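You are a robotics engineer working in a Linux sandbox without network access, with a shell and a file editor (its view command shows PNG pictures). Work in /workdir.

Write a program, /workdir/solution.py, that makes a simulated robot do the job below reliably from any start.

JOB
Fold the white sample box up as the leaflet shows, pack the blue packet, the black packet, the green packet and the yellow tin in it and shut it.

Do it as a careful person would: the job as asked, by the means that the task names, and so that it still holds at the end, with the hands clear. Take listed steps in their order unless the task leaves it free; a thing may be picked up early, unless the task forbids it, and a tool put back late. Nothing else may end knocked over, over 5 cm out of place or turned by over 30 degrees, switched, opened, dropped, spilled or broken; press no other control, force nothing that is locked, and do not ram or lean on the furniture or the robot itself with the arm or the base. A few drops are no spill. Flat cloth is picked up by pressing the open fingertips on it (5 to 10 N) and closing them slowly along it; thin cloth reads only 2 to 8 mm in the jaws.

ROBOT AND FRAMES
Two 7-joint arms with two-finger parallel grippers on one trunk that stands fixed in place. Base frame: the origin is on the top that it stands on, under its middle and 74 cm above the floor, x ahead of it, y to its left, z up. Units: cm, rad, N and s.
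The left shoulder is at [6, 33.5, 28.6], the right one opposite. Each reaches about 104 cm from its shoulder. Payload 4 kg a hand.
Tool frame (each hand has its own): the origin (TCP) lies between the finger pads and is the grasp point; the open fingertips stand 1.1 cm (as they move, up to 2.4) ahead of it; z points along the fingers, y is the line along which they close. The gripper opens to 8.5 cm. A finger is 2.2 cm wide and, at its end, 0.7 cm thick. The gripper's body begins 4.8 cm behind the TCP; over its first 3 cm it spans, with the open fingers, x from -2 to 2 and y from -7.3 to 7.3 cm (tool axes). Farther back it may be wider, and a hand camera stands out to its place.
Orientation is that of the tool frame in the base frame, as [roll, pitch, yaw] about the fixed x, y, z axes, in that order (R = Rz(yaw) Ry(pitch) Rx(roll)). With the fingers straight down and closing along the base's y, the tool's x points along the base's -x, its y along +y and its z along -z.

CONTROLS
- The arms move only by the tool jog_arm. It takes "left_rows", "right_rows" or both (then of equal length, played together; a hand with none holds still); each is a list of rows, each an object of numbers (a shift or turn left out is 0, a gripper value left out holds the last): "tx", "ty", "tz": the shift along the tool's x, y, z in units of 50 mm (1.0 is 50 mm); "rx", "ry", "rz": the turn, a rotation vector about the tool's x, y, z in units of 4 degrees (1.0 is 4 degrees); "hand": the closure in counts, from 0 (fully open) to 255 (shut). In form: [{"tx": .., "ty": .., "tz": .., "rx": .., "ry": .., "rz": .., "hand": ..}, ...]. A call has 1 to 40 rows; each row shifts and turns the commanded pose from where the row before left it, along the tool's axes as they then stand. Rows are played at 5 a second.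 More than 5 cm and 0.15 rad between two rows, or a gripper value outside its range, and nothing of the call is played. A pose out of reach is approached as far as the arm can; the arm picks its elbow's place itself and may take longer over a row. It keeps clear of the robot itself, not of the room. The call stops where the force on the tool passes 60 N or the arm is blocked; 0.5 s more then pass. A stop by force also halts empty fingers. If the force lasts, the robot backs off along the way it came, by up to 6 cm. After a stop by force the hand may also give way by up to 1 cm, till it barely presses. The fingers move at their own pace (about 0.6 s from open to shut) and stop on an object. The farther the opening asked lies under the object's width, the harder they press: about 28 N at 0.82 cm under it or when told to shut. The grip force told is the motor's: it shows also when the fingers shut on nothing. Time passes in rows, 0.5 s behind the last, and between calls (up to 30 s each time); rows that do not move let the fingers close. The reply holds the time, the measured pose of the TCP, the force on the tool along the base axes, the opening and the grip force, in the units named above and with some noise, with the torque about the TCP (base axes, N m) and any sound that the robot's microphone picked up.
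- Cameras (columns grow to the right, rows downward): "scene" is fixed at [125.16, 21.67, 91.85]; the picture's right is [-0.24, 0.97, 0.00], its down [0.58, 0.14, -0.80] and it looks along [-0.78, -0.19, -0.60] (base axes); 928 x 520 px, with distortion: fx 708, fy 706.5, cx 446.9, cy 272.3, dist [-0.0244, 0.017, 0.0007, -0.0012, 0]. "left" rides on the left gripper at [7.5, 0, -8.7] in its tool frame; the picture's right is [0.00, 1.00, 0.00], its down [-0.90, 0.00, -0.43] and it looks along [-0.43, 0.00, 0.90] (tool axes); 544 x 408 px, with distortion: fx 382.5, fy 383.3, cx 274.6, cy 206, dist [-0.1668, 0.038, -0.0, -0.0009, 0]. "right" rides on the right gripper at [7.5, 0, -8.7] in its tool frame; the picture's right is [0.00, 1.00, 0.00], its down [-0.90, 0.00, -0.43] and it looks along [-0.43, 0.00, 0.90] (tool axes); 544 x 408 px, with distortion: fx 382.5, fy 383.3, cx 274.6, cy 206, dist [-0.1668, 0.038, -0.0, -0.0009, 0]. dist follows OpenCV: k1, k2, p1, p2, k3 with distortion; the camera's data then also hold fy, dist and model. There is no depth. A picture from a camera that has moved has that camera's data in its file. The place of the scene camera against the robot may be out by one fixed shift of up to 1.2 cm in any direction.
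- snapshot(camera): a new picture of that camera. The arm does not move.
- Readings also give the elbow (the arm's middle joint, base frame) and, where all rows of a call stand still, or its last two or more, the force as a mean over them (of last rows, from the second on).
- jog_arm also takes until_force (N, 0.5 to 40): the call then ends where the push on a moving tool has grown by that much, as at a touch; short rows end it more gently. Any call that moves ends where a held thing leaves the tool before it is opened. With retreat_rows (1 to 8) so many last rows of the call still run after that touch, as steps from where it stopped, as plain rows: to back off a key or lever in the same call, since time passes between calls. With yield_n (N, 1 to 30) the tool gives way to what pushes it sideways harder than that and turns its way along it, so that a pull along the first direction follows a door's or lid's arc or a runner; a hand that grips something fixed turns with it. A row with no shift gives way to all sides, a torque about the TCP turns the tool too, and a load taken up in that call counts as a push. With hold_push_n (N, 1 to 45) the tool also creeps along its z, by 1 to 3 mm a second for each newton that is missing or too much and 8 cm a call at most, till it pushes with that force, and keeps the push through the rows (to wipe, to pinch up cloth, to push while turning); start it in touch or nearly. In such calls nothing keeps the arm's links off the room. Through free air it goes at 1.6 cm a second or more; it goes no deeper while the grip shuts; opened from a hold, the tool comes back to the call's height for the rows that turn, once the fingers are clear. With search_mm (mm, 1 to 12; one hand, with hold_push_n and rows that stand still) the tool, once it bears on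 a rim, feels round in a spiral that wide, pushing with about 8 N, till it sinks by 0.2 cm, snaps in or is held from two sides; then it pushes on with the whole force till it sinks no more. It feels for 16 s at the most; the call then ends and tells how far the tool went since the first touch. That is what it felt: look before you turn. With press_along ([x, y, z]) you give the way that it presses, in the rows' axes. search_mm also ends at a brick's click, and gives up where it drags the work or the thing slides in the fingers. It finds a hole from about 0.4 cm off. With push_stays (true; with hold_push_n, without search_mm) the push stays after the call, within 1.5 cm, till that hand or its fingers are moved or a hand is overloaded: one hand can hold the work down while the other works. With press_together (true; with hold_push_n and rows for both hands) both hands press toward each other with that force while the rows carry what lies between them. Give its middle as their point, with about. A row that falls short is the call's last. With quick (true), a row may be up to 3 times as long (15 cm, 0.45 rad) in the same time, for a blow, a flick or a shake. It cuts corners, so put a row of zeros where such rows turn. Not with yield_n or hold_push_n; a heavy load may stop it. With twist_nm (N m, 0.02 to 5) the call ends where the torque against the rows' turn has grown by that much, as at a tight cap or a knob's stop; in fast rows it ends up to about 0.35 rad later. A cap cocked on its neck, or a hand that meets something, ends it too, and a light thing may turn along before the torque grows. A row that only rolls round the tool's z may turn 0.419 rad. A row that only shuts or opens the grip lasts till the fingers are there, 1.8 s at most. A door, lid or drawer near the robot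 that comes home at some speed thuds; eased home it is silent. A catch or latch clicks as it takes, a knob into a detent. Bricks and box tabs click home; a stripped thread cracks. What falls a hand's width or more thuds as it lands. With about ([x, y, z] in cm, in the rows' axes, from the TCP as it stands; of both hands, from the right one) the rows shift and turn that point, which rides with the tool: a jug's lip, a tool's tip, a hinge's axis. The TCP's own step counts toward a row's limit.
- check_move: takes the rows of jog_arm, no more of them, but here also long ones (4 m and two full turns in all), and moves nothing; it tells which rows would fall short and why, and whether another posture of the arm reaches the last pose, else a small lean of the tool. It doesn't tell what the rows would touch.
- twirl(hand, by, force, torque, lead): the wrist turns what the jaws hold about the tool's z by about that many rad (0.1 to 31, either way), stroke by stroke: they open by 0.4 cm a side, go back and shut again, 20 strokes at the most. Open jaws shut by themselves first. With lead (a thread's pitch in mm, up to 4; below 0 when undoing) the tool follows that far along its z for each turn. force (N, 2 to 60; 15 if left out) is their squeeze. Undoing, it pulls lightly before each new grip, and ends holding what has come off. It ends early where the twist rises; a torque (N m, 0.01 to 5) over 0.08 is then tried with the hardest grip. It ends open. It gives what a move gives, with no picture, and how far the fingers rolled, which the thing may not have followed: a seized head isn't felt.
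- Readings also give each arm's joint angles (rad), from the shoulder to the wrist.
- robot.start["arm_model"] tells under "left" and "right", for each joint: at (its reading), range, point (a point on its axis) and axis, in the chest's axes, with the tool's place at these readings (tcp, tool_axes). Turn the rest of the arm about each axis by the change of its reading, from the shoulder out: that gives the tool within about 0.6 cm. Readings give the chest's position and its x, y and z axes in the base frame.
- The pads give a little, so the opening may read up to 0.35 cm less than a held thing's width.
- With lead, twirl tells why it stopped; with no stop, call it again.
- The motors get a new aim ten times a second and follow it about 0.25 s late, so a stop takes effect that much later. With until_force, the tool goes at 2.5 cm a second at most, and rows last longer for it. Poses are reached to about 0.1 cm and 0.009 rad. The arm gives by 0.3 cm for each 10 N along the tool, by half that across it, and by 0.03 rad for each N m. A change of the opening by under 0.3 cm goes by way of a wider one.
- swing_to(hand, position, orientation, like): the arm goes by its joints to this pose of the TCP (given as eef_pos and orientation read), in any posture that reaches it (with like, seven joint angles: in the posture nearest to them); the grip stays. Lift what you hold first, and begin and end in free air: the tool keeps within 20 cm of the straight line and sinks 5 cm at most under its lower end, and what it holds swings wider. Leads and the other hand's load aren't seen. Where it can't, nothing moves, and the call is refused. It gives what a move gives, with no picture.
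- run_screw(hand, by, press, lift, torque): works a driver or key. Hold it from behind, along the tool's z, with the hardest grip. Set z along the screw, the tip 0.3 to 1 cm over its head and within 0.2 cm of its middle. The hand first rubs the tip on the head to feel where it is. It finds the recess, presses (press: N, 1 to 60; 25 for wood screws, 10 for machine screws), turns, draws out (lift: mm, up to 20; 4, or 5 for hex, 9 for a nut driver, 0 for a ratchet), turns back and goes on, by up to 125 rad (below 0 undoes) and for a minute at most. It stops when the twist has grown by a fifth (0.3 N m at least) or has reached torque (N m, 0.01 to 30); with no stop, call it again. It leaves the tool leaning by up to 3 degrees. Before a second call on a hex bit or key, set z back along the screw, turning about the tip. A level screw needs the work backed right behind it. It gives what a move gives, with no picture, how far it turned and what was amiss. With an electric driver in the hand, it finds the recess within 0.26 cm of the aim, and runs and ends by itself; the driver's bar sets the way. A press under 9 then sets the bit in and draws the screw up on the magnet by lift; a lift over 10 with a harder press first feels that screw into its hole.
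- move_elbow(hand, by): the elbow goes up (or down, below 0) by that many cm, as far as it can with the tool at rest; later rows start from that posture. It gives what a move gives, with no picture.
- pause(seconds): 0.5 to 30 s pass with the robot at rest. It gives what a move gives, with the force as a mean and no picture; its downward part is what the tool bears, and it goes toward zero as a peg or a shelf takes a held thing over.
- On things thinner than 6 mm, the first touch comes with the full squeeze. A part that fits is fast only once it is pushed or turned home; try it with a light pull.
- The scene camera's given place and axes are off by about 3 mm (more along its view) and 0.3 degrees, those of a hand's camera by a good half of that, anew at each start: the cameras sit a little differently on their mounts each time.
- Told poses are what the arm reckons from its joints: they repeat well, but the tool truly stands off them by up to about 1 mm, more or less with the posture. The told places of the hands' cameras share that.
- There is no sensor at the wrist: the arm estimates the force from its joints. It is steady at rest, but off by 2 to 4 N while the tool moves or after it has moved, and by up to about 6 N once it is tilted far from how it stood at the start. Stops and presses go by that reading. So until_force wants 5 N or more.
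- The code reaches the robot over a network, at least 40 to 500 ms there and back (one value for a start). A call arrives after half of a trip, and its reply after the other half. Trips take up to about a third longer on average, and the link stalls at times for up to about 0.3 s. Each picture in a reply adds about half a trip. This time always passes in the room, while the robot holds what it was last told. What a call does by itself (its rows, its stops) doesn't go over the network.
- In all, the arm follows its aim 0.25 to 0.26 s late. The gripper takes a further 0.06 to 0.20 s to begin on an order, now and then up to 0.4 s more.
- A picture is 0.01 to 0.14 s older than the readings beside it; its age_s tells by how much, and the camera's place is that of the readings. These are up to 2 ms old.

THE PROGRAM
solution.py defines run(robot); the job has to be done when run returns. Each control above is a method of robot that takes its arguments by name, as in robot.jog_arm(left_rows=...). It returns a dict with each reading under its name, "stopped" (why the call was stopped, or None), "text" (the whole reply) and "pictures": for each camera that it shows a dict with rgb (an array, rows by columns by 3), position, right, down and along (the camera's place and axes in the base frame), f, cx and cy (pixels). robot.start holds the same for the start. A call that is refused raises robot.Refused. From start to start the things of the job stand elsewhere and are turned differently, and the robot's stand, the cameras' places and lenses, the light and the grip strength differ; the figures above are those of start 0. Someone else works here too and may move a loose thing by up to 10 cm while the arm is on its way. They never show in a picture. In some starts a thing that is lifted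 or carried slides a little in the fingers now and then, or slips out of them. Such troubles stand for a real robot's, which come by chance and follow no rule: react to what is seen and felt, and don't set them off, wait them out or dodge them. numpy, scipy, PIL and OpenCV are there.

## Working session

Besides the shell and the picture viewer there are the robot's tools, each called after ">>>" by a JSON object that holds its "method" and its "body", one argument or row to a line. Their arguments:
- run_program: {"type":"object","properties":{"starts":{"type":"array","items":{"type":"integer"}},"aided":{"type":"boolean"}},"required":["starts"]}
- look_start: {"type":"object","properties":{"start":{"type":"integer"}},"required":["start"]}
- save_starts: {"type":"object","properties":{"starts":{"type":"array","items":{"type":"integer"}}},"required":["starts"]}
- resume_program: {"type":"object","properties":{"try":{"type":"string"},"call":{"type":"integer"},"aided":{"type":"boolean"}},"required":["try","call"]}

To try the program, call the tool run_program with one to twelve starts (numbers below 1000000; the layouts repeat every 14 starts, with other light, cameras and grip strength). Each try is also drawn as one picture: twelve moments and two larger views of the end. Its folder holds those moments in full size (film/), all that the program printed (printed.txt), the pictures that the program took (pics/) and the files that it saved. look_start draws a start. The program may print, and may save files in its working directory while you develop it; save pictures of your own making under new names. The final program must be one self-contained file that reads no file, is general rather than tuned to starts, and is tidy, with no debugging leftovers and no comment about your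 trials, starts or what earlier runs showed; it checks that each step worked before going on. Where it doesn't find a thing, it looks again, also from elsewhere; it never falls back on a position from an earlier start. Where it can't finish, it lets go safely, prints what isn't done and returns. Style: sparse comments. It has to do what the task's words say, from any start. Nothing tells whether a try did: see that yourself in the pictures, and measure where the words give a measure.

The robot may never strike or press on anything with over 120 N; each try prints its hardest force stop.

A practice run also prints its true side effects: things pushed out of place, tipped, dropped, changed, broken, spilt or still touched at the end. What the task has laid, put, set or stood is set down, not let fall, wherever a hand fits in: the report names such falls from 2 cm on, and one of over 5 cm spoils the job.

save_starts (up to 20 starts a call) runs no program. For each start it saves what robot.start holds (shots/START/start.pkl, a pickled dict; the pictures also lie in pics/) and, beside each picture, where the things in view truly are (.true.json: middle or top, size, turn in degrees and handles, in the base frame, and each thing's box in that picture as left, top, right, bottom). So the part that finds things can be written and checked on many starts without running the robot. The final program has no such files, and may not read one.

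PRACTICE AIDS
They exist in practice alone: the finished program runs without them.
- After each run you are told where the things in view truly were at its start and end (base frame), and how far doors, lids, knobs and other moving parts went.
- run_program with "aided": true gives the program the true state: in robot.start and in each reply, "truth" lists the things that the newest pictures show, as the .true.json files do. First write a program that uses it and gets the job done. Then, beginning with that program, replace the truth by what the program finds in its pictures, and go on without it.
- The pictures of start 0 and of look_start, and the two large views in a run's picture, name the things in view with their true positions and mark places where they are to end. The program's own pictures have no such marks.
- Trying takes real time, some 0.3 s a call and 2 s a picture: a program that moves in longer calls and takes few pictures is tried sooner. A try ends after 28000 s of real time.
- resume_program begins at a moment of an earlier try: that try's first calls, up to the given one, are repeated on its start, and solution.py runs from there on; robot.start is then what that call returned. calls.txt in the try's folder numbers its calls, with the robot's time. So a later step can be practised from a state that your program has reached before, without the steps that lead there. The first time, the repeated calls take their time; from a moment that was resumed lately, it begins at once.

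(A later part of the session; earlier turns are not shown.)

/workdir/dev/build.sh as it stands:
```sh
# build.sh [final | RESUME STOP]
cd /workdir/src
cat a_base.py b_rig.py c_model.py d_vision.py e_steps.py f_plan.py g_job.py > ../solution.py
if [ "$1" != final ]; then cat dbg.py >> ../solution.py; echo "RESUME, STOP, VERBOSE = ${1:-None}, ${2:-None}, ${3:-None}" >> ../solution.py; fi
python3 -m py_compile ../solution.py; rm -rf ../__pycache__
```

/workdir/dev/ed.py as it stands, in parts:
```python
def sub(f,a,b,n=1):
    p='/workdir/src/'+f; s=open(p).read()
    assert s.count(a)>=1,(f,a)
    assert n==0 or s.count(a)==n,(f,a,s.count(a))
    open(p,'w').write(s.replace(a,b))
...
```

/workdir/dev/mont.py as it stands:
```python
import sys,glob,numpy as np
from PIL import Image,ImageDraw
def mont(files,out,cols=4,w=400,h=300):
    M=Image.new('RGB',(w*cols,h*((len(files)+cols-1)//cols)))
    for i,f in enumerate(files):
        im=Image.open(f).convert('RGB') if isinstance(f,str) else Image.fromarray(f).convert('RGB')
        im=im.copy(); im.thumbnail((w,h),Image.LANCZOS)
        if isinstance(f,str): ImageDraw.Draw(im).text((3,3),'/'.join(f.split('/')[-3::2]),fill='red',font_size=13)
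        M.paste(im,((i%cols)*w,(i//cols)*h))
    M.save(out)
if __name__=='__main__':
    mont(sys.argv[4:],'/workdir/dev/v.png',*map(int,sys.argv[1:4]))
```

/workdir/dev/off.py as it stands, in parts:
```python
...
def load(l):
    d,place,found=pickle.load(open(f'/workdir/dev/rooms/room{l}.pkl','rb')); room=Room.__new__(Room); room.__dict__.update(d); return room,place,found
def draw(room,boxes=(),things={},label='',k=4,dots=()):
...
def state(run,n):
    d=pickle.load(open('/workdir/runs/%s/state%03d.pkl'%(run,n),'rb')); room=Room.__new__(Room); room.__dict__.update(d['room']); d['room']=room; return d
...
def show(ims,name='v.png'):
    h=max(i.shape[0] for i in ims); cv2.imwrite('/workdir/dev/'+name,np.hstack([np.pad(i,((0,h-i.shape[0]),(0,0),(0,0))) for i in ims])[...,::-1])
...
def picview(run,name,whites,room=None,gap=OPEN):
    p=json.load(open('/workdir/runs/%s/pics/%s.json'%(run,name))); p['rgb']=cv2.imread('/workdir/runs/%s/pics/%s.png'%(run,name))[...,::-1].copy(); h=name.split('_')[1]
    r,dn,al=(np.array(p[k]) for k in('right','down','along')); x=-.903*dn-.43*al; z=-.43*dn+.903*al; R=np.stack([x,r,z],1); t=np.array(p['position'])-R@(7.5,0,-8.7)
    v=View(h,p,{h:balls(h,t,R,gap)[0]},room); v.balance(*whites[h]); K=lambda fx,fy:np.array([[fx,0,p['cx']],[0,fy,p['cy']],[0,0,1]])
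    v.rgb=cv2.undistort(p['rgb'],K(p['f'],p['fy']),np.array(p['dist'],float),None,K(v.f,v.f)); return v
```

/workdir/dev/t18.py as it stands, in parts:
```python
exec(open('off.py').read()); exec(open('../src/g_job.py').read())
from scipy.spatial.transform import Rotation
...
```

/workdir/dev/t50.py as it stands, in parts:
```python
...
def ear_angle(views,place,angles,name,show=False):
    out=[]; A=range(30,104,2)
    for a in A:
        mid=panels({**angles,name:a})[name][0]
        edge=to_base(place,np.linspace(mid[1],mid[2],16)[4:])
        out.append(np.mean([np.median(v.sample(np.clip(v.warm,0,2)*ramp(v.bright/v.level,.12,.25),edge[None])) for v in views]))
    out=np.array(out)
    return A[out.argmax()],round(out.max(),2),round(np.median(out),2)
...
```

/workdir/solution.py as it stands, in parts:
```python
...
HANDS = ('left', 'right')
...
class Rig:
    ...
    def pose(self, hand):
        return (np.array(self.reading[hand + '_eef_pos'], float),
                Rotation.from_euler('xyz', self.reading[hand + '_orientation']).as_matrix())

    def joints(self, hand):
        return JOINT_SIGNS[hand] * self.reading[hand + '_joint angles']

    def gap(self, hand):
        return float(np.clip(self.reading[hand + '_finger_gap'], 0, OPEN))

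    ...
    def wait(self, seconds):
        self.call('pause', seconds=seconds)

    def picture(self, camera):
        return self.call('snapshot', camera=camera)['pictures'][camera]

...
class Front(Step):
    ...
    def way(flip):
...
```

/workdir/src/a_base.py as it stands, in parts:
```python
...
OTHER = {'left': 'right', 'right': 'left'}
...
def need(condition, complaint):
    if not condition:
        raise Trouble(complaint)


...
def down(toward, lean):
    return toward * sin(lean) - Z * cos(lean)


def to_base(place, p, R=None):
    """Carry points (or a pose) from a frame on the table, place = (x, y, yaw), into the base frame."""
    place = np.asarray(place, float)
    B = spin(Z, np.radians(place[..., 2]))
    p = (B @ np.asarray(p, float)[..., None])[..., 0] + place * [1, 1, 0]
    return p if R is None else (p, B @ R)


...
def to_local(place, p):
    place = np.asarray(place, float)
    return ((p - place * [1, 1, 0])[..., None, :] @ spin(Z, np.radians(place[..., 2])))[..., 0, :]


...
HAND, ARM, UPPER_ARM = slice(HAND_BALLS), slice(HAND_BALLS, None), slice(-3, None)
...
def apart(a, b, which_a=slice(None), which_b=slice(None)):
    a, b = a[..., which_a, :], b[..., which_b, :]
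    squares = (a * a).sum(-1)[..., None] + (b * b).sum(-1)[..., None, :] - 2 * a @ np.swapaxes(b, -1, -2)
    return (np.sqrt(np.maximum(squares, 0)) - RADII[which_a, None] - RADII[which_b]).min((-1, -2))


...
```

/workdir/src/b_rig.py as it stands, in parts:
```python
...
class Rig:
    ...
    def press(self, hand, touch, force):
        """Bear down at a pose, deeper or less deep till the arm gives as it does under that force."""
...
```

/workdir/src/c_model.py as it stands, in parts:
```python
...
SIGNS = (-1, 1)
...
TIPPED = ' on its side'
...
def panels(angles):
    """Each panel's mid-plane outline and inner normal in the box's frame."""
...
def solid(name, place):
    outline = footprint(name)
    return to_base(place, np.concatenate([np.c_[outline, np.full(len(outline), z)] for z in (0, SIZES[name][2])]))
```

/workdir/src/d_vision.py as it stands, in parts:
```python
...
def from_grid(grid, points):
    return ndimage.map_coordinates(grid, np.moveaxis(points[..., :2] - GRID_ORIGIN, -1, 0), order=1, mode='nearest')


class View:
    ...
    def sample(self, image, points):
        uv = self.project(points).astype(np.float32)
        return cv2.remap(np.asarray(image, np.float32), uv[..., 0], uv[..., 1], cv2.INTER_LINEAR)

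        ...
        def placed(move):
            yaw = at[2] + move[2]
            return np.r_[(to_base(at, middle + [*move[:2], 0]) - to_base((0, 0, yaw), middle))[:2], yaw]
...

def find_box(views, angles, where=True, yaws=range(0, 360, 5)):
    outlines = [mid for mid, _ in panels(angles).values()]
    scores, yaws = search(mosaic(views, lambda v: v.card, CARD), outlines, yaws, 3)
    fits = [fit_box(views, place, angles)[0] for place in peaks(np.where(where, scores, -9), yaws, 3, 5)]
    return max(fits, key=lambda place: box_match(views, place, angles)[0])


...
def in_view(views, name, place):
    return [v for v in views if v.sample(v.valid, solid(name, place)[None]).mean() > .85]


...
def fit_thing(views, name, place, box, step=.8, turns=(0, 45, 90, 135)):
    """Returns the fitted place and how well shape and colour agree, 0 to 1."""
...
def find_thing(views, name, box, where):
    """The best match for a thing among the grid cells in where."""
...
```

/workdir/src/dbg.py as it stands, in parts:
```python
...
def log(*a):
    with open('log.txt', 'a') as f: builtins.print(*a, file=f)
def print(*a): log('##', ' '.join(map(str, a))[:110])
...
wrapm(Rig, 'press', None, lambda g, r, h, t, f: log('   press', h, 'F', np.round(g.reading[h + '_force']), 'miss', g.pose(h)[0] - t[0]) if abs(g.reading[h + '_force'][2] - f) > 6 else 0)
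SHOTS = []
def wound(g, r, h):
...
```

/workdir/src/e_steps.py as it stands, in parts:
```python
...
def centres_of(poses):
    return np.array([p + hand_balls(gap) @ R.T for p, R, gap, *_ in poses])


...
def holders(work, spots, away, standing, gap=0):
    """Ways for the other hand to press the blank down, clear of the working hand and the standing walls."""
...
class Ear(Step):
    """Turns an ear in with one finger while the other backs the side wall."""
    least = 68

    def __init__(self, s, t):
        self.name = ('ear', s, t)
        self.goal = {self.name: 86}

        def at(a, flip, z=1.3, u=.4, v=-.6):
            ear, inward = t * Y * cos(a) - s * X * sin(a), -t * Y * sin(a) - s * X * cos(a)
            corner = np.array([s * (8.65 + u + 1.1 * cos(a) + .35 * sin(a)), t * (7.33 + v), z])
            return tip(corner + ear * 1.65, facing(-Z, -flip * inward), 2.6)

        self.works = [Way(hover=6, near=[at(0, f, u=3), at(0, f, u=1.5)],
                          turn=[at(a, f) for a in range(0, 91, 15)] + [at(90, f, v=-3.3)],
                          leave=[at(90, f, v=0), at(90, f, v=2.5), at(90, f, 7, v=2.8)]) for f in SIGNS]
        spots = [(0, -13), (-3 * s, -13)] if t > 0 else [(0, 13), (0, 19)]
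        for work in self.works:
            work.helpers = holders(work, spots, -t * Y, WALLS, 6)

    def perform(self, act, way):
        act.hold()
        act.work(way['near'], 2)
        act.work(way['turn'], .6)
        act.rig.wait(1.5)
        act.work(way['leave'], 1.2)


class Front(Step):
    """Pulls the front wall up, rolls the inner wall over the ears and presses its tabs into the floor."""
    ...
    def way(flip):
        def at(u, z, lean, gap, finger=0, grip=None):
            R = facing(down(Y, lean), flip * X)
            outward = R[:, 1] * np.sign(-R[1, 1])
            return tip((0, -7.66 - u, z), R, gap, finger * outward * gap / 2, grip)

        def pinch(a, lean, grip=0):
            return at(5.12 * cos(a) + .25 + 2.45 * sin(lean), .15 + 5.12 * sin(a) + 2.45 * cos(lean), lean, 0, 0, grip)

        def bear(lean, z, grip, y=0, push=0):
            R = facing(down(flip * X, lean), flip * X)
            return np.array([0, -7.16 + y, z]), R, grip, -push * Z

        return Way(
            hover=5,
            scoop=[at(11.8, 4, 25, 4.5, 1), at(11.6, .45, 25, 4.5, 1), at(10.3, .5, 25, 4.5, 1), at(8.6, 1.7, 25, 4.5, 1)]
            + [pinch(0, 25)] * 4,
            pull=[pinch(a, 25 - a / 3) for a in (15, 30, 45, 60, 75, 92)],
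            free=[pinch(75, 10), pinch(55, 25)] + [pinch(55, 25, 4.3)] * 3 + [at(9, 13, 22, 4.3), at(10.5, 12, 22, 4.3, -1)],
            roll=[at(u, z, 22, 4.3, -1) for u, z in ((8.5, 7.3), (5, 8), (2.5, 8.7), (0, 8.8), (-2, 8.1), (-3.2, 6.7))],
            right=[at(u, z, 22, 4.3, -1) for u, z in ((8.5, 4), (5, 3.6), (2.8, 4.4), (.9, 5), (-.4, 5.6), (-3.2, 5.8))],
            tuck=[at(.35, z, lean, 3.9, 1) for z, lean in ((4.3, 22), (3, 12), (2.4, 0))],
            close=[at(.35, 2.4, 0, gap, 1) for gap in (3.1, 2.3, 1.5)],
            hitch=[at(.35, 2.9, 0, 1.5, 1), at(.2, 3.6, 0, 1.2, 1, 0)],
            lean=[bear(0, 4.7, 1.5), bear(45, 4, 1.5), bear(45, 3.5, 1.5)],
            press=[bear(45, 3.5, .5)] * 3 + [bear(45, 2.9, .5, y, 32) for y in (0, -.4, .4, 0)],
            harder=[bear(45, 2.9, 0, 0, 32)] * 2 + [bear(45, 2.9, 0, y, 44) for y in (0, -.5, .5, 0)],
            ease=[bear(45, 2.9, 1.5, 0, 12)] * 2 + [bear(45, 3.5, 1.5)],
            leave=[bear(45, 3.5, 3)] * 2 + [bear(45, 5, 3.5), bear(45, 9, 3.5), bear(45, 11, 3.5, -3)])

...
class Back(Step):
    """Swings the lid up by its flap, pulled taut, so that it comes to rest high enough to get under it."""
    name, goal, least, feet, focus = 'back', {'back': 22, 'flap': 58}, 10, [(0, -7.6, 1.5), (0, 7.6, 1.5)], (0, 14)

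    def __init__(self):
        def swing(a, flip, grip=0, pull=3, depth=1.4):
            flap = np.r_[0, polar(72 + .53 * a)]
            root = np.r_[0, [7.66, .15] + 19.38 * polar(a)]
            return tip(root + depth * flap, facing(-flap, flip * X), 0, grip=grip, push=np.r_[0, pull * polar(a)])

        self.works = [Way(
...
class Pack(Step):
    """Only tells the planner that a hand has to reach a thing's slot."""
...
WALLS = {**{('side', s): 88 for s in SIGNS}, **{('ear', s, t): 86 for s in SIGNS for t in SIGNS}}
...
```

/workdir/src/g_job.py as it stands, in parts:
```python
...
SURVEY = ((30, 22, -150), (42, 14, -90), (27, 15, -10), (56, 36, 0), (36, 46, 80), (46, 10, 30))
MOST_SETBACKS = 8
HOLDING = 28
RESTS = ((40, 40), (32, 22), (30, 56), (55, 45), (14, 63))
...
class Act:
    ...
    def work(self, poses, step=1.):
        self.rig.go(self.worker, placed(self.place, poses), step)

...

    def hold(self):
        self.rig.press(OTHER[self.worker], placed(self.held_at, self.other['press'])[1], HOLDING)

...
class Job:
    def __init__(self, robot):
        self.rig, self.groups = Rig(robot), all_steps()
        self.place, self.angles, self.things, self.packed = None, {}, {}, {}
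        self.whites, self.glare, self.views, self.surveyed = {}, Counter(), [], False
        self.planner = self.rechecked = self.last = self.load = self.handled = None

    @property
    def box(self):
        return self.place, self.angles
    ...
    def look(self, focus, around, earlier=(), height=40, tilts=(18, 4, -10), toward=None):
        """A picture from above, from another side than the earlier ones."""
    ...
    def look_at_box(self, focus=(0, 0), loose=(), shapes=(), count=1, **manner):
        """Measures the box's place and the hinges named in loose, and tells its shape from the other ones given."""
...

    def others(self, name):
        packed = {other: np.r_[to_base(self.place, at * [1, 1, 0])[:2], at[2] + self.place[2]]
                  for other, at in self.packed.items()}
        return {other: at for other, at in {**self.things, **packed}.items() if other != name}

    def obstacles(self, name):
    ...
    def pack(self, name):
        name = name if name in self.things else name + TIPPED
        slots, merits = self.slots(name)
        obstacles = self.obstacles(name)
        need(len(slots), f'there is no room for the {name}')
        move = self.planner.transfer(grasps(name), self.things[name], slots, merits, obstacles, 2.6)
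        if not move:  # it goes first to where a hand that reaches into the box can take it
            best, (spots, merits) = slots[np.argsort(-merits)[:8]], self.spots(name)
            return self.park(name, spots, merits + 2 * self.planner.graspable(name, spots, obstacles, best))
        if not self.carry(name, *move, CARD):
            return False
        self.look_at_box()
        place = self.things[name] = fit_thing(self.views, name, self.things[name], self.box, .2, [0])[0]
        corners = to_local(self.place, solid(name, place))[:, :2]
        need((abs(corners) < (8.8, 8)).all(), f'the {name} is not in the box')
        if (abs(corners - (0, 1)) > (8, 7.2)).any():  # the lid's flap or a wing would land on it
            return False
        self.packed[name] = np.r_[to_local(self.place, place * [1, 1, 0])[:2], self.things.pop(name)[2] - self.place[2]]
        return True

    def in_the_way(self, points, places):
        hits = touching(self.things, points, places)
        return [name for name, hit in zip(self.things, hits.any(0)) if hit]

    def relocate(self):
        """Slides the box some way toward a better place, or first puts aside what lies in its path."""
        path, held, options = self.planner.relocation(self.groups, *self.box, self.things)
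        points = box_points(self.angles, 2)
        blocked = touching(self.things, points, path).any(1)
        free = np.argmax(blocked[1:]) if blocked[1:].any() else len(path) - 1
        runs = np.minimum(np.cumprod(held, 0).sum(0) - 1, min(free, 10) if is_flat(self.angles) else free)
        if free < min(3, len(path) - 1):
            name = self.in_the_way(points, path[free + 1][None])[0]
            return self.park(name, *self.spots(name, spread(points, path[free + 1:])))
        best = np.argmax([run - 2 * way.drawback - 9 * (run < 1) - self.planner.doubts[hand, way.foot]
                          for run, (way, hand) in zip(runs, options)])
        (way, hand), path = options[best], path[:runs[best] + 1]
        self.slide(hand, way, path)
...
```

```bash
cd /workdir/src; cat ../dev/ed.py; cp -r /workdir/src /workdir/dev/bak079; python3 - <<'E'
exec(open('../dev/ed.py').read())
sub('d_vision.py','''def find_box(''','''def ear_angle(views, place, angles, name):
    """A standing ear's angle by the brown of its cut edge; the expected one if that edge does not show."""
    trials = np.arange(-14, 120, 2)
    outlines = [panels({**angles, name: a})[name][0] for a in trials]
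    edges = to_base(place, np.array([np.linspace(outline[1], outline[2], 16)[4:] for outline in outlines]))
    brown = np.max([np.median(v.sample(v.warm.clip(0, 2) * v.open * (v.bright > .2 * v.level), edges), 1) for v in views], 0)
    ridge = brown[7:-7] - np.maximum(brown[:-14], brown[14:])
    return trials[7 + ridge.argmax()] if ridge.max() > .45 else angles[name]


def find_box(''')
sub('e_steps.py','''    least = 68

    def __init__(self, s, t):''','''    least = 68

    def __init__(self, s, t, front_up=False):''')
sub('e_steps.py','''        for work in self.works:
            work.helpers = holders(work, spots, -t * Y, WALLS, 6)
''','''        for work in self.works:
            work.helpers = (holders(work, [(-3.5 * s, -2.5), (-4 * s, 1)], -s * X, {**WALLS, **Front.goal}, 4) if front_up
                            else holders(work, spots, -t * Y, WALLS, 6))
''')
sub('e_steps.py',"{'back': 22, 'flap': 58}, 10,","{'back': 22, 'flap': 58}, 13,")
sub('g_job.py','''        self.look_at_box()
        place = self.things[name] = fit_thing(self.views, name, self.things[name], self.box, .2, [0])[0]
        corners = to_local(self.place, solid(name, place))[:, :2]
        need((abs(corners) < (8.8, 8)).all(), f'the {name} is not in the box')
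        if (abs(corners - (0, 1)) > (8, 7.2)).any():  # the lid's flap or a wing would land on it
            return False
        self.packed[name] = np.r_[to_local(self.place, place * [1, 1, 0])[:2], self.things.pop(name)[2] - self.place[2]]
        return True
''','''        self.look_at_box()
        need(self.stowed(name), f'the {name} does not lie well in the box')
        return True

    def stowed(self, name):
        """Counts a thing as packed if it is seen in the box, clear of where the lid's flap and wings will come down."""
        place, quality = fit_thing(self.views, name, self.things[name], self.box, .2, [0])
        corners = to_local(self.place, solid(name, place))[:, :2]
        if in_view(self.views, name, place) and quality < .3 or (abs(corners - (0, .9)) > (8, 7.1)).any():
            return False
        del self.things[name]
        self.packed[name] = np.r_[to_local(self.place, place * [1, 1, 0])[:2], place[2] - self.place[2]]
        return True

    def review(self):
        """What has come undone while packing goes back on the list. An ear that stands out would block the back wall."""
        ears = [Ear(s, 1, True) for s in SIGNS if ear_angle(self.views, *self.box, ('ear', s, 1)) < 76]
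        undone = []
        for name, place in reversed(self.packed_places().items()):
            del self.packed[name]
            self.things[name] = place
            if ears or not self.stowed(name):
                undone.insert(0, [Pack(name.removesuffix(TIPPED))])
        self.groups = [ears] * bool(ears) + undone + self.groups
        self.repairs += bool(ears or undone)
''')
sub('g_job.py','''    def others(self, name):
        packed = {other: np.r_[to_base(self.place, at * [1, 1, 0])[:2], at[2] + self.place[2]]
                  for other, at in self.packed.items()}
        return {other: at for other, at in {**self.things, **packed}.items() if other != name}
''','''    def packed_places(self):
        return {name: np.r_[to_base(self.place, at * [1, 1, 0])[:2], at[2] + self.place[2]]
                for name, at in self.packed.items()}

    def others(self, name):
        return {other: at for other, at in {**self.things, **self.packed_places()}.items() if other != name}
''')
sub('g_job.py','''        self.handled = None
        choice =''','''        self.handled = None
        if isinstance(self.groups[0][0], (Pack, Back)) and self.repairs < MOST_REPAIRS:
            self.review()
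        choice =''')
sub('g_job.py','MOST_SETBACKS = 8\n','MOST_SETBACKS, MOST_REPAIRS = 8, 4\n')
sub('g_job.py',"self.whites, self.glare, self.views, self.surveyed = {}, Counter(), [], False","self.whites, self.glare, self.views, self.surveyed, self.repairs = {}, Counter(), [], False, 0")
sub('dbg.py',"SHOTS = []","""_review = Job.review
def review(j):
    n = j.repairs; _review(j)
    if j.repairs > n: log('## review', [ear_angle(j.views, *j.box, ('ear', s, 1)) for s in SIGNS], [s.name for g in j.groups for s in g])
Job.review = review
SHOTS = []""")
E
cd ../dev; cat > t52.py <<'E'
exec(open('off.py').read())
import glob,os
for s in SIGNS:
    e=Ear(s,1,True); print([[(np.round(h.foot,1).tolist(),round(h.drawback,2)) for h in w.helpers] for w in e.works])
for run in sorted(glob.glob('/workdir/runs/079_*')+glob.glob('/workdir/runs/074_*')):
    r=os.path.basename(run); row=[]
    for f in sorted(glob.glob(run+'/look*.pkl')):
        n=int(f[-7:-4]); raws,place,angles,loose,truth,whites=pickle.load(open(f,'rb'))
        if 'flap' not in angles or angles.get('back',0)>12 or n>480 and r.endswith('196'): continue
        vs,place,angles,truth=look(r,n)
        row.append([ear_angle(vs,place,{**angles,('ear',s,1):-1},('ear',s,1)) for s in SIGNS])
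    print(r,' | '.join('%d %d'%tuple(p) for p in row))
E
python3 t52.py
```

```text
def sub(f,a,b,n=1):
    p='/workdir/src/'+f; s=open(p).read()
    assert s.count(a)>=1,(f,a)
    assert n==0 or s.count(a)==n,(f,a,s.count(a))
    open(p,'w').write(s.replace(a,b))
def cut(f,a,b,new):
    p='/workdir/src/'+f; s=open(p).read(); i=s.index(a); j=s.index(b,i) if b else len(s)
    open(p,'w').write(s[:i]+new+s[j:])
[[([3.5, -2.5], 0.33), ([3.5, -2.5], 0.33), ([4, 1], 0.53)], [([3.5, -2.5], 0.0), ([3.5, -2.5], 0.33), ([3.5, -2.5], 0.33), ([4, 1], 0.53)]]
[[([-3.5, -2.5], 0.33), ([-3.5, -2.5], 0.33), ([-4, 1], 0.53)], [([-3.5, -2.5], 0.0), ([-3.5, -2.5], 0.33), ([-3.5, -2.5], 0.33), ([-4, 1], 0.53)]]
074_start182 82 84 | 88 88 | 88 86 | 88 86 | 88 84
074_start184 84 82 | 86 82 | 86 82 | 84 84 | 86 82 | 82 86 | 80 78 | 86 82 | 88 82 | 86 82 | 86 82
074_start185 86 86 | 82 84 | 84 86 | 82 84 | 82 86 | 82 86 | 80 82 | 82 82
074_start186 80 80 | 82 82 | 80 80 | 82 80 | 84 82 | 84 82 | 84 84
074_start188 84 84 | 88 84 | 84 84 | 86 82 | 86 84 | 88 84 | 84 84
074_start189 84 88 | 84 86 | 86 86 | 84 86 | 84 86 | 84 86 | 84 86 | 82 84 | 82 84
074_start191 84 84 | 86 84 | 84 84 | 84 86 | 84 86 | 84 86 | 84 86 | 84 84
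074_start192 82 82 | 82 80 | 86 86 | 86 84 | 82 84 | 88 90
074_start194 82 82 | 88 84 | 84 84 | 86 84 | 86 86
074_start195 84 86 | 84 86 | 84 84 | 82 86 | 88 86 | 86 88 | 84 88 | 86 88
079_start183 84 88 | 82 86 | 82 88 | 82 84 | 82 82 | 80 82 | 82 84 | 86 86
079_start187 78 82 | 82 82 | 90 88 | 90 90 | 92 92 | 92 88 | 88 90 | 80 82
079_start190 82 82 | 84 80 | 88 84 | 88 84 | 84 82 | 88 84
079_start196 82 86 | 86 90 | 86 88 | 84 66 | 86 66 | 84 72 | 86 72 | 84 72 | 82 70 | 84 74 | 82 70 | 88 76 | 82 70 | 80 70 | 78 72
079_start200 84 90 | 82 84 | 80 84 | 82 80 | 82 84 | 84 82
079_start201 82 86 | 80 78 | 82 82 | 82 80 | 84 80 | 82 80
079_start206 84 86 | 86 84 | 82 84 | 84 84 | 84 86 | 82 82
079_start208 84 82 | 80 80 | 80 80 | 88 88 | 82 84 | 84 84 | -1 84
079_start210 80 84 | 84 84 | 84 84 | 84 84 | 82 84 | 84 86
079_start214 84 84 | 82 84 | 84 86 | 84 86 | 86 86 | 86 86 | 88 84
```

```bash
cd /workdir/src; python3 - <<'E'
exec(open('../dev/ed.py').read())
sub('g_job.py','def stowed(self, name):','def stowed(self, name, slack=0.):')
sub('g_job.py','(abs(corners - (0, .9)) > (8, 7.1)).any()','(abs(corners - (0, .9)) - slack > (8, 7.1)).any()')
sub('g_job.py','if ears or not self.stowed(name):','if ears or not self.stowed(name, .6):')
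E
cd /workdir; sh dev/build.sh "[('079_start196',193),('079_start196',375)]" None None; cat >> solution.py <<'E'
def both(g, tag):
    for h in HANDS: log('   ', tag, h, g.pose(h)[0], 'F', np.round(g.reading[h + '_force']), 'M', g.reading[h + '_moment'], 'gap %.2f' % g.gap(h), g.joints(h), g.reading[h + '_elbow'])
_perf = Front.perform
def perform(self, act, way):
    g = act.rig
    act.hold(); both(g, 'hold')
    act.work(way['scoop'][1:2], 1.5)
    act.work(way['scoop'][2:], .5); both(g, 'scoop')
    act.work(way['pull'], .6); both(g, 'pull')
    g.wait(2); both(g, 'wait')
    try: act.work(way['free'], 1.2)
    except Trouble: log(g.reading['text'])
    both(g, 'free')
    g.picture('scene')
    raise SystemExit
Front.perform = perform
E
```

```text
(no output)
```

>>> {"method": "resume_program", "body": {
  "try": "runs/079_start196",
  "call": 193,
  "aided": true
}}

```text
start 196: the program ran to its end; ended at 668 s after 14 calls; force stops 0; side effects: kit box is still touched; picture: runs/080_start196/film.png
truly, at the start (base frame, cm): white sample box middle [17.6, -13.6, 0.2], turned 115.0 degrees; blue packet middle [28.2, 15.9, 1.0], turned -103.0 degrees; white sample box inside top [17.4, -13.7, 0.3], turned 115.0 degrees; black packet middle [39.5, 23.4, 0.9], turned 2.0 degrees; green packet middle [36.0, 2.6, 1.0], turned 130.0 degrees; yellow tin middle [47.4, 7.4, 0.9], turned -61.0 degrees; white sample box left front ear middle [31.6, -19.5, 0.2], turned to -0.0 degrees (shut 90.0, open 0.0); white sample box inner wall middle [32.1, -6.9, 0.2], turned to -0.0 degrees (shut 90.0, open 0.0); white sample box wall top middle [29.5, -8.1, 0.2], turned to -0.0 degrees (shut 90.0, open 0.0); white sample box front wall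 middle [26.9, -9.3, 0.2], turned to -0.0 degrees (shut 90.0, open 0.0); white sample box right front ear middle [22.2, 0.9, 0.2], turned to -0.0 degrees (shut 90.0, open 0.0); white sample box left side middle [22.3, -23.8, 0.2], turned to 0.0 degrees (shut 90.0, open 0.0); white sample box right side middle [12.9, -3.5, 0.2], turned to -0.0 degrees (shut 90.0, open 0.0); white sample box left back ear middle [13.1, -28.1, 0.2], turned to 0.0 degrees (shut 90.0, open 0.0)
truly, at the end (base frame, cm): white sample box middle [39.4, 7.0, 0.1], turned 126.0 degrees; blue packet middle [28.2, 15.9, 1.0], turned -103.0 degrees; white sample box inside top [39.3, 6.9, 0.3], turned 126.0 degrees; black packet middle [39.5, 23.4, 0.9], turned 2.0 degrees; green packet middle [18.5, 21.9, 1.0], turned 0.0 degrees; white sample box right back ear middle [29.8, 7.7, 3.0], turned to 88.4 degrees (shut 90.0, open 0.0); white sample box back wall middle [31.1, 1.1, 0.2], turned to 0.7 degrees (shut 90.0, open 0.0); white sample box left back ear middle [36.8, -2.3, 2.9], turned to 84.5 degrees (shut 90.0, open 0.0); white sample box right side middle [34.2, 14.3, 2.7], turned to 82.6 degrees (shut 90.0, open 0.0); white sample box inner wall middle [49.8, 14.5, 6.6], turned to 13.4 degrees (shut 90.0, open 0.0); white sample box left side middle [44.6, -0.2, 2.7], turned to 85.4 degrees (shut 90.0, open 0.0); white sample box right front ear middle [41.9, 16.3, 3.1], turned to 88.3 degrees (shut 90.0, open 0.0); white sample box wall top middle [48.6, 13.6, 4.2], turned to 1.1 degrees (shut 90.0, open 0.0); white sample box front wall middle [47.1, 12.5, 2.0], turned to 47.2 degrees (shut 90.0, open 0.0); white sample box left front ear middle [49.0, 6.6, 2.9], turned to 86.3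 degrees (shut 90.0, open 0.0); white sample box lid middle [23.2, -4.6, 0.2], turned to -0.8 degrees (shut 90.0, open 0.0)
truly, parts that move: white sample box left front ear turns from 90 (shut) to 0 (open) degrees: -0 at the start, -27.9 to 155 on the way, 86.3 at the end; white sample box inner wall turns from 90 (shut) to 0 (open) degrees: -0 at the start, -0 to 41 on the way, 13.4 at the end; white sample box wall top turns from 90 (shut) to 0 (open) degrees: -0 at the start, -0.8 to 15.1 on the way, 1.1 at the end; white sample box front wall turns from 90 (shut) to 0 (open) degrees: -0 at the start, -0.1 to 89.3 on the way, 47.2 at the end; white sample box right front ear turns from 90 (shut) to 0 (open) degrees: -0 at the start, -27.9 to 158.6 on the way, 88.3 at the end; white sample box left side turns from 90 (shut) to 0 (open) degrees: 0 at the start, 0 to 146.7 on the way, 85.4 at the end; white sample box right side turns from 90 (shut) to 0 (open) degrees: -0 at the start, -0 to 146.9 on the way, 82.6 at the end; white sample box left back ear turns from 90 (shut) to 0 (open) degrees: 0 at the start, -27.9 to 151.9 on the way, 84.5 at the end
```

```bash
cd /workdir; cat runs/080*/log.txt | cut -c1-250
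```

```text
/workdir/runs/079_start196/state193.pkl
[193 630s 378r] FOLD front left 1 2
    hold left [53.94 17.77  6.94] F [ 0. -0.  0.] M [-0.19, -0.19, 0.01] gap 4.46 [-0.21  0.93  0.16  1.28 -0.42  1.3  -2.1 ] [39.22, 26.49, 53.59]
    hold right [35.44  5.61  2.8 ] F [-0. -0. 26.] M [-0.22, -0.21, -0.2] gap 0.00 [ 1.43  0.83 -0.2   1.93 -1.02  0.56 -0.74] [11.0, -2.18, 56.81]
    scoop left [51.29 15.89  4.52] F [ 3.  1. -0.] M [-0.65, 0.13, -0.06] gap 0.29 [-0.25  0.93  0.15  1.39 -0.45  1.2  -2.09] [38.91, 25.3, 53.69]
    scoop right [35.45  5.62  2.8 ] F [-0.  0. 26.] M [-0.29, -0.25, -0.21] gap 0.00 [ 1.43  0.83 -0.2   1.93 -1.02  0.56 -0.74] [11.0, -2.18, 56.81]
    pull left [44.99 11.4  10.09] F [ 3.  4. -8.] M [-0.38, -0.14, -0.05] gap 0.29 [-0.83  0.57  0.38  1.86 -0.17  0.7  -2.58] [21.91, 16.31, 63.79]
    pull right [35.48  5.63  2.92] F [-2.  1. 29.] M [-0.36, -0.36, -0.39] gap 0.00 [ 1.43  0.83 -0.2   1.93 -1.02  0.56 -0.74] [10.99, -2.19, 56.89]
    wait left [44.99 11.39 10.1 ] F [ 3.  4. -8.] M [-0.36, -0.11, -0.09] gap 0.29 [-0.83  0.57  0.38  1.86 -0.17  0.7  -2.58] [21.91, 16.31, 63.79]
    wait right [35.48  5.63  2.93] F [-2.  1. 29.] M [-0.34, -0.35, -0.34] gap 0.00 [ 1.43  0.83 -0.2   1.93 -1.02  0.56 -0.74] [10.99, -2.19, 56.89]
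    free left [56.08 19.31 13.22] F [ 3.  1. -1.] M [-0.37, 0.46, -0.13] gap 4.28 [-0.21  0.86  0.2   1.18 -0.39  1.44 -2.13] [37.4, 26.81, 55.9]
    free right [35.47  5.63  2.81] F [-0.  1. 26.] M [-0.3, -0.21, -0.18] gap 0.00 [ 1.43  0.83 -0.2   1.93 -1.03  0.56 -0.73] [10.99, -2.2, 56.8]
```

```bash
cd /workdir/runs; for f in 0[5-7]*/log.txt; do grep -A1 "FOLD front" $f | grep -v "^--" | paste - - | sed "s|^|$f |" ; done | awk '{print $7,$8,$9, ($0 ~ /60 N/ ? "STOP " $1 " " $11 " row " $16 : "")}' | sort | uniq -c; grep -h "60 N" 0[5-7]*/log.txt | grep ">>" | cut -c1-100 | head -20; cd ../dev; python3 - <<'E'
exec(open('off.py').read())
f=Front()
for w in f.works:
    for h in w.helpers:
        p,R,g,_=h['press'][1]; print(h.foot,round(h.drawback,2),p,'z',R[:,2],'x',R[:,0],'y',R[:,1], apart(w.centres,h.centres[1],HAND,HAND).min(), apart(centres_of(w['free'][:5]),h.centres[1],HAND,HAND))
    print()
E
```

```text
     16 left 0 0 
      1 left 1 1 
     10 left 1 2 
      1 left 1 2 STOP 061_start154/log.txt 217 row 7
      1 left 1 2 STOP 079_start196/log.txt 206 row 7
      3 left 1 4 
     14 right 0 0 
      4 right 0 1 
      1 right 0 3 
      4 right 0 4 
      1 right 1 0 
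     30 right 1 2 
      1 right 1 2 STOP 069_start172/log.txt 262 row 7
      1 right 1 2 STOP 069_start172/log.txt 290 row 2
      1 right 1 2 STOP 079_start187/log.txt 356 row 7
      1 right 1 2 STOP 079_start200/log.txt 265 row 7
     >> 87 jog_arm stopped in row 23 (left hand): the force on the tool passed its limit at 60 N (th
     >> 217 jog_arm stopped in row 7 (right hand): the force on the tool passed its limit at 60 N (t
     >> 262 jog_arm stopped in row 7 (left hand): the force on the tool passed its limit at 60 N (th
     >> 290 jog_arm stopped in row 2 (left hand): the force on the tool passed its limit at 60 N (th
     >> 356 jog_arm stopped in row 7 (left hand): the force on the tool passed its limit at 60 N (th
     >> 206 jog_arm stopped in row 7 (right hand): the force on the tool passed its limit at 60 N (t
     >> 265 jog_arm stopped in row 7 (left hand): the force on the tool passed its limit at 60 N (th
(0, 4) 0.53 [0.   4.82 2.92] z [-0.   -0.34 -0.94] x [ 0.    0.94 -0.34] y [1. 0. 0.] 2.9534283542752267 [ 9.17 13.75 12.93 12.93 12.93]
(0, 2.5) 0.58 [0.   3.87 2.88] z [-0.   -0.57 -0.82] x [ 0.    0.82 -0.57] y [1. 0. 0.] 4.1441558878219835 [10.81 14.06 12.8  12.8  12.8 ]
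(0, 2.5) 0.58 [-0.97  3.47  2.88] z [ 0.41 -0.41 -0.82] x [-0.58  0.58 -0.57] y [0.71 0.71 0.  ] 3.387850195753723 [ 9.74 13.2  11.52 11.52 11.52]
(0, 4) 0.78 [0.   5.37 2.88] z [-0.   -0.57 -0.82] x [ 0.   -0.82  0.57] y [-1.  0.  0.] 2.551776781390753 [ 7.32 12.08 12.08 12.08 12.08]
(0, 4) 0.78 [0.97 4.97 2.88] z [-0.41 -0.41 -0.82] x [ 0.58  0.58 -0.57] y [ 0.71 -0.71  0.  ] 2.4322109949762254 [11.05 14.58 12.86 12.86 12.86]

(0, 4) 0.53 [0.   4.82 2.92] z [-0.   -0.34 -0.94] x [ 0.    0.94 -0.34] y [1. 0. 0.] 2.9534283542752267 [ 9.17 13.75 12.93 12.93 12.93]
(0, 2.5) 0.58 [0.   3.87 2.88] z [-0.   -0.57 -0.82] x [ 0.    0.82 -0.57] y [1. 0. 0.] 4.1441558878219835 [10.81 14.06 12.8  12.8  12.8 ]
(0, 2.5) 0.58 [0.97 3.47 2.88] z [-0.41 -0.41 -0.82] x [ 0.58  0.58 -0.57] y [ 0.71 -0.71  0.  ] 3.387850195753723 [ 9.74 13.2  11.52 11.52 11.52]
(0, 4) 0.78 [0.   5.37 2.88] z [-0.   -0.57 -0.82] x [ 0.   -0.82  0.57] y [-1.  0.  0.] 2.551776781390753 [ 7.32 12.08 12.08 12.08 12.08]
(0, 4) 0.78 [-0.97  4.97  2.88] z [ 0.41 -0.41 -0.82] x [-0.58  0.58 -0.57] y [0.71 0.71 0.  ] 2.4322109949762254 [11.05 14.58 12.86 12.86 12.86]
```

```bash
cd /workdir/src; python3 - <<'E'
exec(open('../dev/ed.py').read())
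sub('e_steps.py',"""            free=[pinch(75, 10), pinch(55, 25)] + [pinch(55, 25, 4.3)] * 3 + [at(9, 13, 22, 4.3), at(10.5, 12, 22, 4.3, -1)],
""","""            slacken=[pinch(75, 10), pinch(55, 25)],
            free=[pinch(55, 25, 4.3)] * 3 + [at(9, 13, 22, 4.3), at(10.5, 12, 22, 4.3, -1)],
""")
sub('e_steps.py',"""            act.work(way['free'], 1.2)
""","""            act.work(way['slacken'], 1.2)
            act.hold(.5)
            act.work(way['free'], 1.2)
""")
sub('g_job.py',"""    def hold(self):
        self.rig.press(OTHER[self.worker], placed(self.held_at, self.other['press'])[1], HOLDING)""","""    def hold(self, share=1.):
        self.rig.press(OTHER[self.worker], placed(self.held_at, self.other['press'])[1], share * HOLDING)""")
E
cd /workdir; sh dev/build.sh "'/workdir/runs/079_start196/state400.pkl'" None None
```

```text
(no output)
```

>>> {"method": "resume_program", "body": {
  "try": "runs/079_start196",
  "call": 400,
  "aided": true
}}

```text
start 196: the program ran to its end; ended at 1973 s after 383 calls; force stops 1, the hardest at 60 N; side effects: kit nozzles was dropped, not set down; blue packet was let fall 7 cm into its place; picture: runs/081_start196/film.png
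truly, at the start (base frame, cm): white sample box middle [17.6, -13.6, 0.2], turned 115.0 degrees; blue packet middle [28.2, 15.9, 1.0], turned -103.0 degrees; white sample box inside top [17.4, -13.7, 0.3], turned 115.0 degrees; black packet middle [39.5, 23.4, 0.9], turned 2.0 degrees; green packet middle [36.0, 2.6, 1.0], turned 130.0 degrees; yellow tin middle [47.4, 7.4, 0.9], turned -61.0 degrees; white sample box left front ear middle [31.6, -19.5, 0.2], turned to -0.0 degrees (shut 90.0, open 0.0); white sample box inner wall middle [32.1, -6.9, 0.2], turned to -0.0 degrees (shut 90.0, open 0.0); white sample box wall top middle [29.5, -8.1, 0.2], turned to -0.0 degrees (shut 90.0, open 0.0); white sample box front wall middle [26.9, -9.3, 0.2], turned to -0.0 degrees (shut 90.0, open 0.0); white sample box right front ear middle [22.2, 0.9, 0.2], turned to -0.0 degrees (shut 90.0, open 0.0); white sample box left side middle [22.3, -23.8, 0.2], turned to 0.0 degrees (shut 90.0, open 0.0); white sample box right side middle [12.9, -3.5, 0.2], turned to -0.0 degrees (shut 90.0, open 0.0); white sample box left back ear middle [13.1, -28.1, 0.2], turned to 0.0 degrees (shut 90.0, open 0.0)
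truly, at the end (base frame, cm): white sample box middle [45.7, 15.4, 0.2], turned 123.0 degrees; blue packet middle [49.1, 14.8, 1.3], turned -152.0 degrees; white sample box inside top [45.5, 15.3, 0.3], turned 123.0 degrees; black packet middle [43.3, 26.1, 0.9], turned 33.0 degrees; green packet middle [18.5, 21.9, 1.0], turned 0.0 degrees; yellow tin middle [30.3, 25.9, 0.9], turned -91.0 degrees; white sample box right side middle [40.9, 22.6, 2.7], turned to 89.6 degrees (shut 90.0, open 0.0); white sample box wall top middle [51.8, 19.4, 5.3], turned to 79.7 degrees (shut 90.0, open 0.0); white sample box inner wall middle [51.5, 19.2, 2.9], turned to 99.4 degrees (shut 90.0, open 0.0); white sample box front wall middle [52.1, 19.6, 2.7], turned to 89.5 degrees (shut 90.0, open 0.0); white sample box right back ear middle [36.3, 16.1, 2.7], turned to 88.2 degrees (shut 90.0, open 0.0)
truly, parts that move: white sample box left front ear turns from 90 (shut) to 0 (open) degrees: -0 at the start, -0 to 95.8 on the way, 89.6 at the end; white sample box inner wall turns from 90 (shut) to 0 (open) degrees: -0 at the start, -0 to 121.4 on the way, 99.4 at the end; white sample box wall top turns from 90 (shut) to 0 (open) degrees: -0 at the start, -0.9 to 81.4 on the way, 79.7 at the end; white sample box front wall turns from 90 (shut) to 0 (open) degrees: -0 at the start, -0 to 90.8 on the way, 89.5 at the end; white sample box right front ear turns from 90 (shut) to 0 (open) degrees: -0 at the start, -0 to 93.4 on the way, 89.6 at the end; white sample box left side turns from 90 (shut) to 0 (open) degrees: 0 at the start, 0 to 88.9 on the way, 88.8 at the end; white sample box right side turns from 90 (shut) to 0 (open) degrees: -0 at the start, -0 to 89.7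 on the way, 89.6 at the end; white sample box left back ear turns from 90 (shut) to 0 (open) degrees: 0 at the start, 0 to 84.6 on the way, 84.1 at the end
```

```bash
cd /workdir; cat runs/081*/log.txt | cut -c1-200
```

```text
## review [np.int64(84), np.int64(72)] [('ear', 1, 1), 'blue packet', 'black packet', 'green packet', 'yellow tin', 'back', 'lid']
[400 1150s 324r] FOLD e++ right 0 0
[400 1150s 325r] PARK yellow tin right db4.0 [ 41.  11. 306.] -> [18. 24. 90.] 
   found yellow tin [30. 26.  0.] err [-0.   0.2]
[405 1161s 332r] FOLD e++ right 0 0
[405 1161s 332r] PARK green packet right db4.0 [ 37.   3. 126.] -> [12. 18.  0.] err [ 18.89 -19.13]
   found green packet [18. 22. -1.] err [-0.3  0.1]
[432 1213s 374r] FOLD e++ right 0 0
[432 1213s 374r] PARK black packet right db0.0 [ 35.   8. 396.] -> [12. 12.  0.] err [ -8.31 -15.71]
   found black packet [ 49.   6. 140.] err [  6. -18.]
[438 1233s 386r] FOLD e++ right 0 0
## Setback: no hand can move the black packet
[444 1248s 396r] FOLD e++ right 0 0
[444 1248s 397r] DRAG black packet right db3.6 [ 49.   6. 140.] -> [ 54.  15. 140.]
   found black packet [ 52.  12. 198.] err [  9.1 -13.7]
[455 1283s 421r] FOLD e++ right 0 0
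[455 1283s 421r] PARK blue packet right db0.0 [ 42.   6. 217.] -> [12. 12.  0.] err [-6.64 -8.58]
## Setback: the blue packet is not to be found
## Setback: the blue packet is not to be found
## Setback: the blue packet is not to be found
## Setback: the blue packet is not to be found
## Setback: the blue packet is not to be found
## Setback: the blue packet is not to be found
## Setback: the blue packet is not to be found
## Stopped, as the blue packet is not to be found. Not done: ('ear', 1, 1), blue packet, black packet, green pack
END 975r fw=90 iw=99 lbe=84 lfe=90 llwng=96 ls=89 lf=62 rbe=88 rfe=90 rlwng=95 rs=90 wt=80
```

```bash
cd /workdir/runs/081_start196; ls pics/*.png | tail -130 | head -20 | tr '\n' ' '; python3 - <<'E'
import cv2,numpy as np,glob
fs=sorted(glob.glob('pics/*.png'),key=lambda f:int(f.split('/')[1].split('_')[0]))
fs=[f for f in fs if 'scene' not in f][-35:-26]
print(fs)
ims=[cv2.imread(f) for f in fs]
cv2.imwrite('/workdir/dev/v.png',np.vstack([np.hstack(ims[i:i+3]) for i in (0,3,6)]))
E
```

```text
pics/629_scene.png pics/631_left.png pics/632_right.png pics/635_left.png pics/636_right.png pics/638_left.png pics/639_right.png pics/640_scene.png pics/642_left.png pics/643_right.png pics/647_left.png pics/649_left.png pics/651_left.png pics/652_right.png pics/654_left.png pics/655_right.png pics/656_scene.png pics/658_left.png pics/659_right.png pics/661_left.png ['pics/769_right.png', 'pics/772_left.png', 'pics/773_right.png', 'pics/775_left.png', 'pics/776_right.png', 'pics/778_left.png', 'pics/779_right.png', 'pics/782_left.png', 'pics/783_right.png']
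```

View /workdir/dev/v.png

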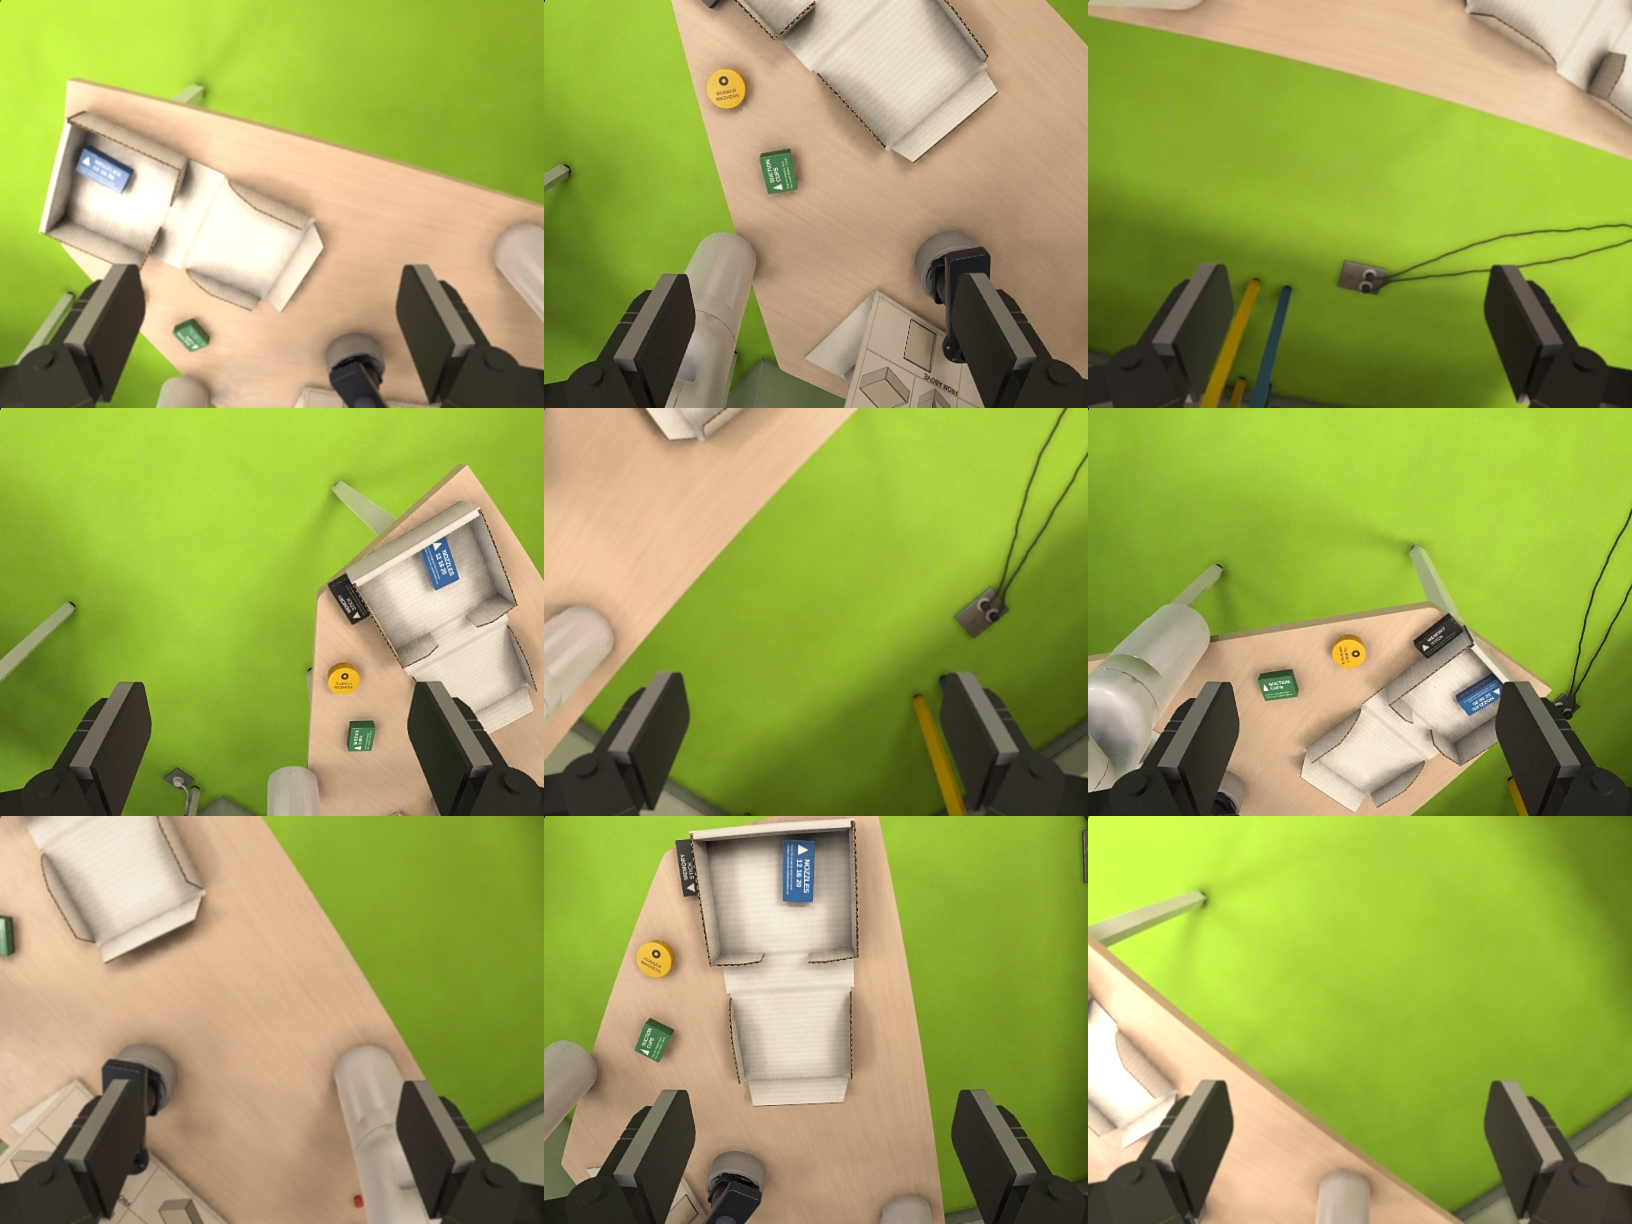

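```bash
cd /workdir/dev; cat > t53.py <<'E'
exec(open('off.py').read())
d=state('079_start196',400); room=d['room']
p=np.array([[49.1,14.8,0]])
print(from_grid(room.roomy*1.,p),from_grid(room.inland,p),room.free(p))
vs=[picview('081_start196',n,d['whites'],room) for n in ('769_right','772_left','775_left','778_left','782_left')]
for v in vs: print(fit_thing([v],'blue packet',(49.1,14.8,28),(d['place'],d['angles'])))
print(find_thing(vs,'blue packet',(d['place'],d['angles']),room.roomy))
im=draw(room,[(d['place'],d['angles'])],dots=[p[0]])
r=np.uint8(room.roomy*255); r=cv2.resize(r,None,fx=4,fy=4,interpolation=0)[::-1,::-1][80:,80:-80]
show([im,np.dstack([r]*3)])
E
python3 t53.py
```

```text
[1.] [7.15] [51.66]
(array([49.5, 15.2, 37. ]), np.float64(0.19790412052002293))
(array([49.1, 14.8, 28. ]), 0)
(array([48.85, 14.2 , 22.75]), np.float64(0.47154121698338214))
(array([49.1, 14.8, 28. ]), 0)
(array([48.95, 14.6 , 29.5 ]), np.float64(0.222009539729224))
(array([49. , 14.6, 27. ]), np.float64(0.31197307295426957))
```

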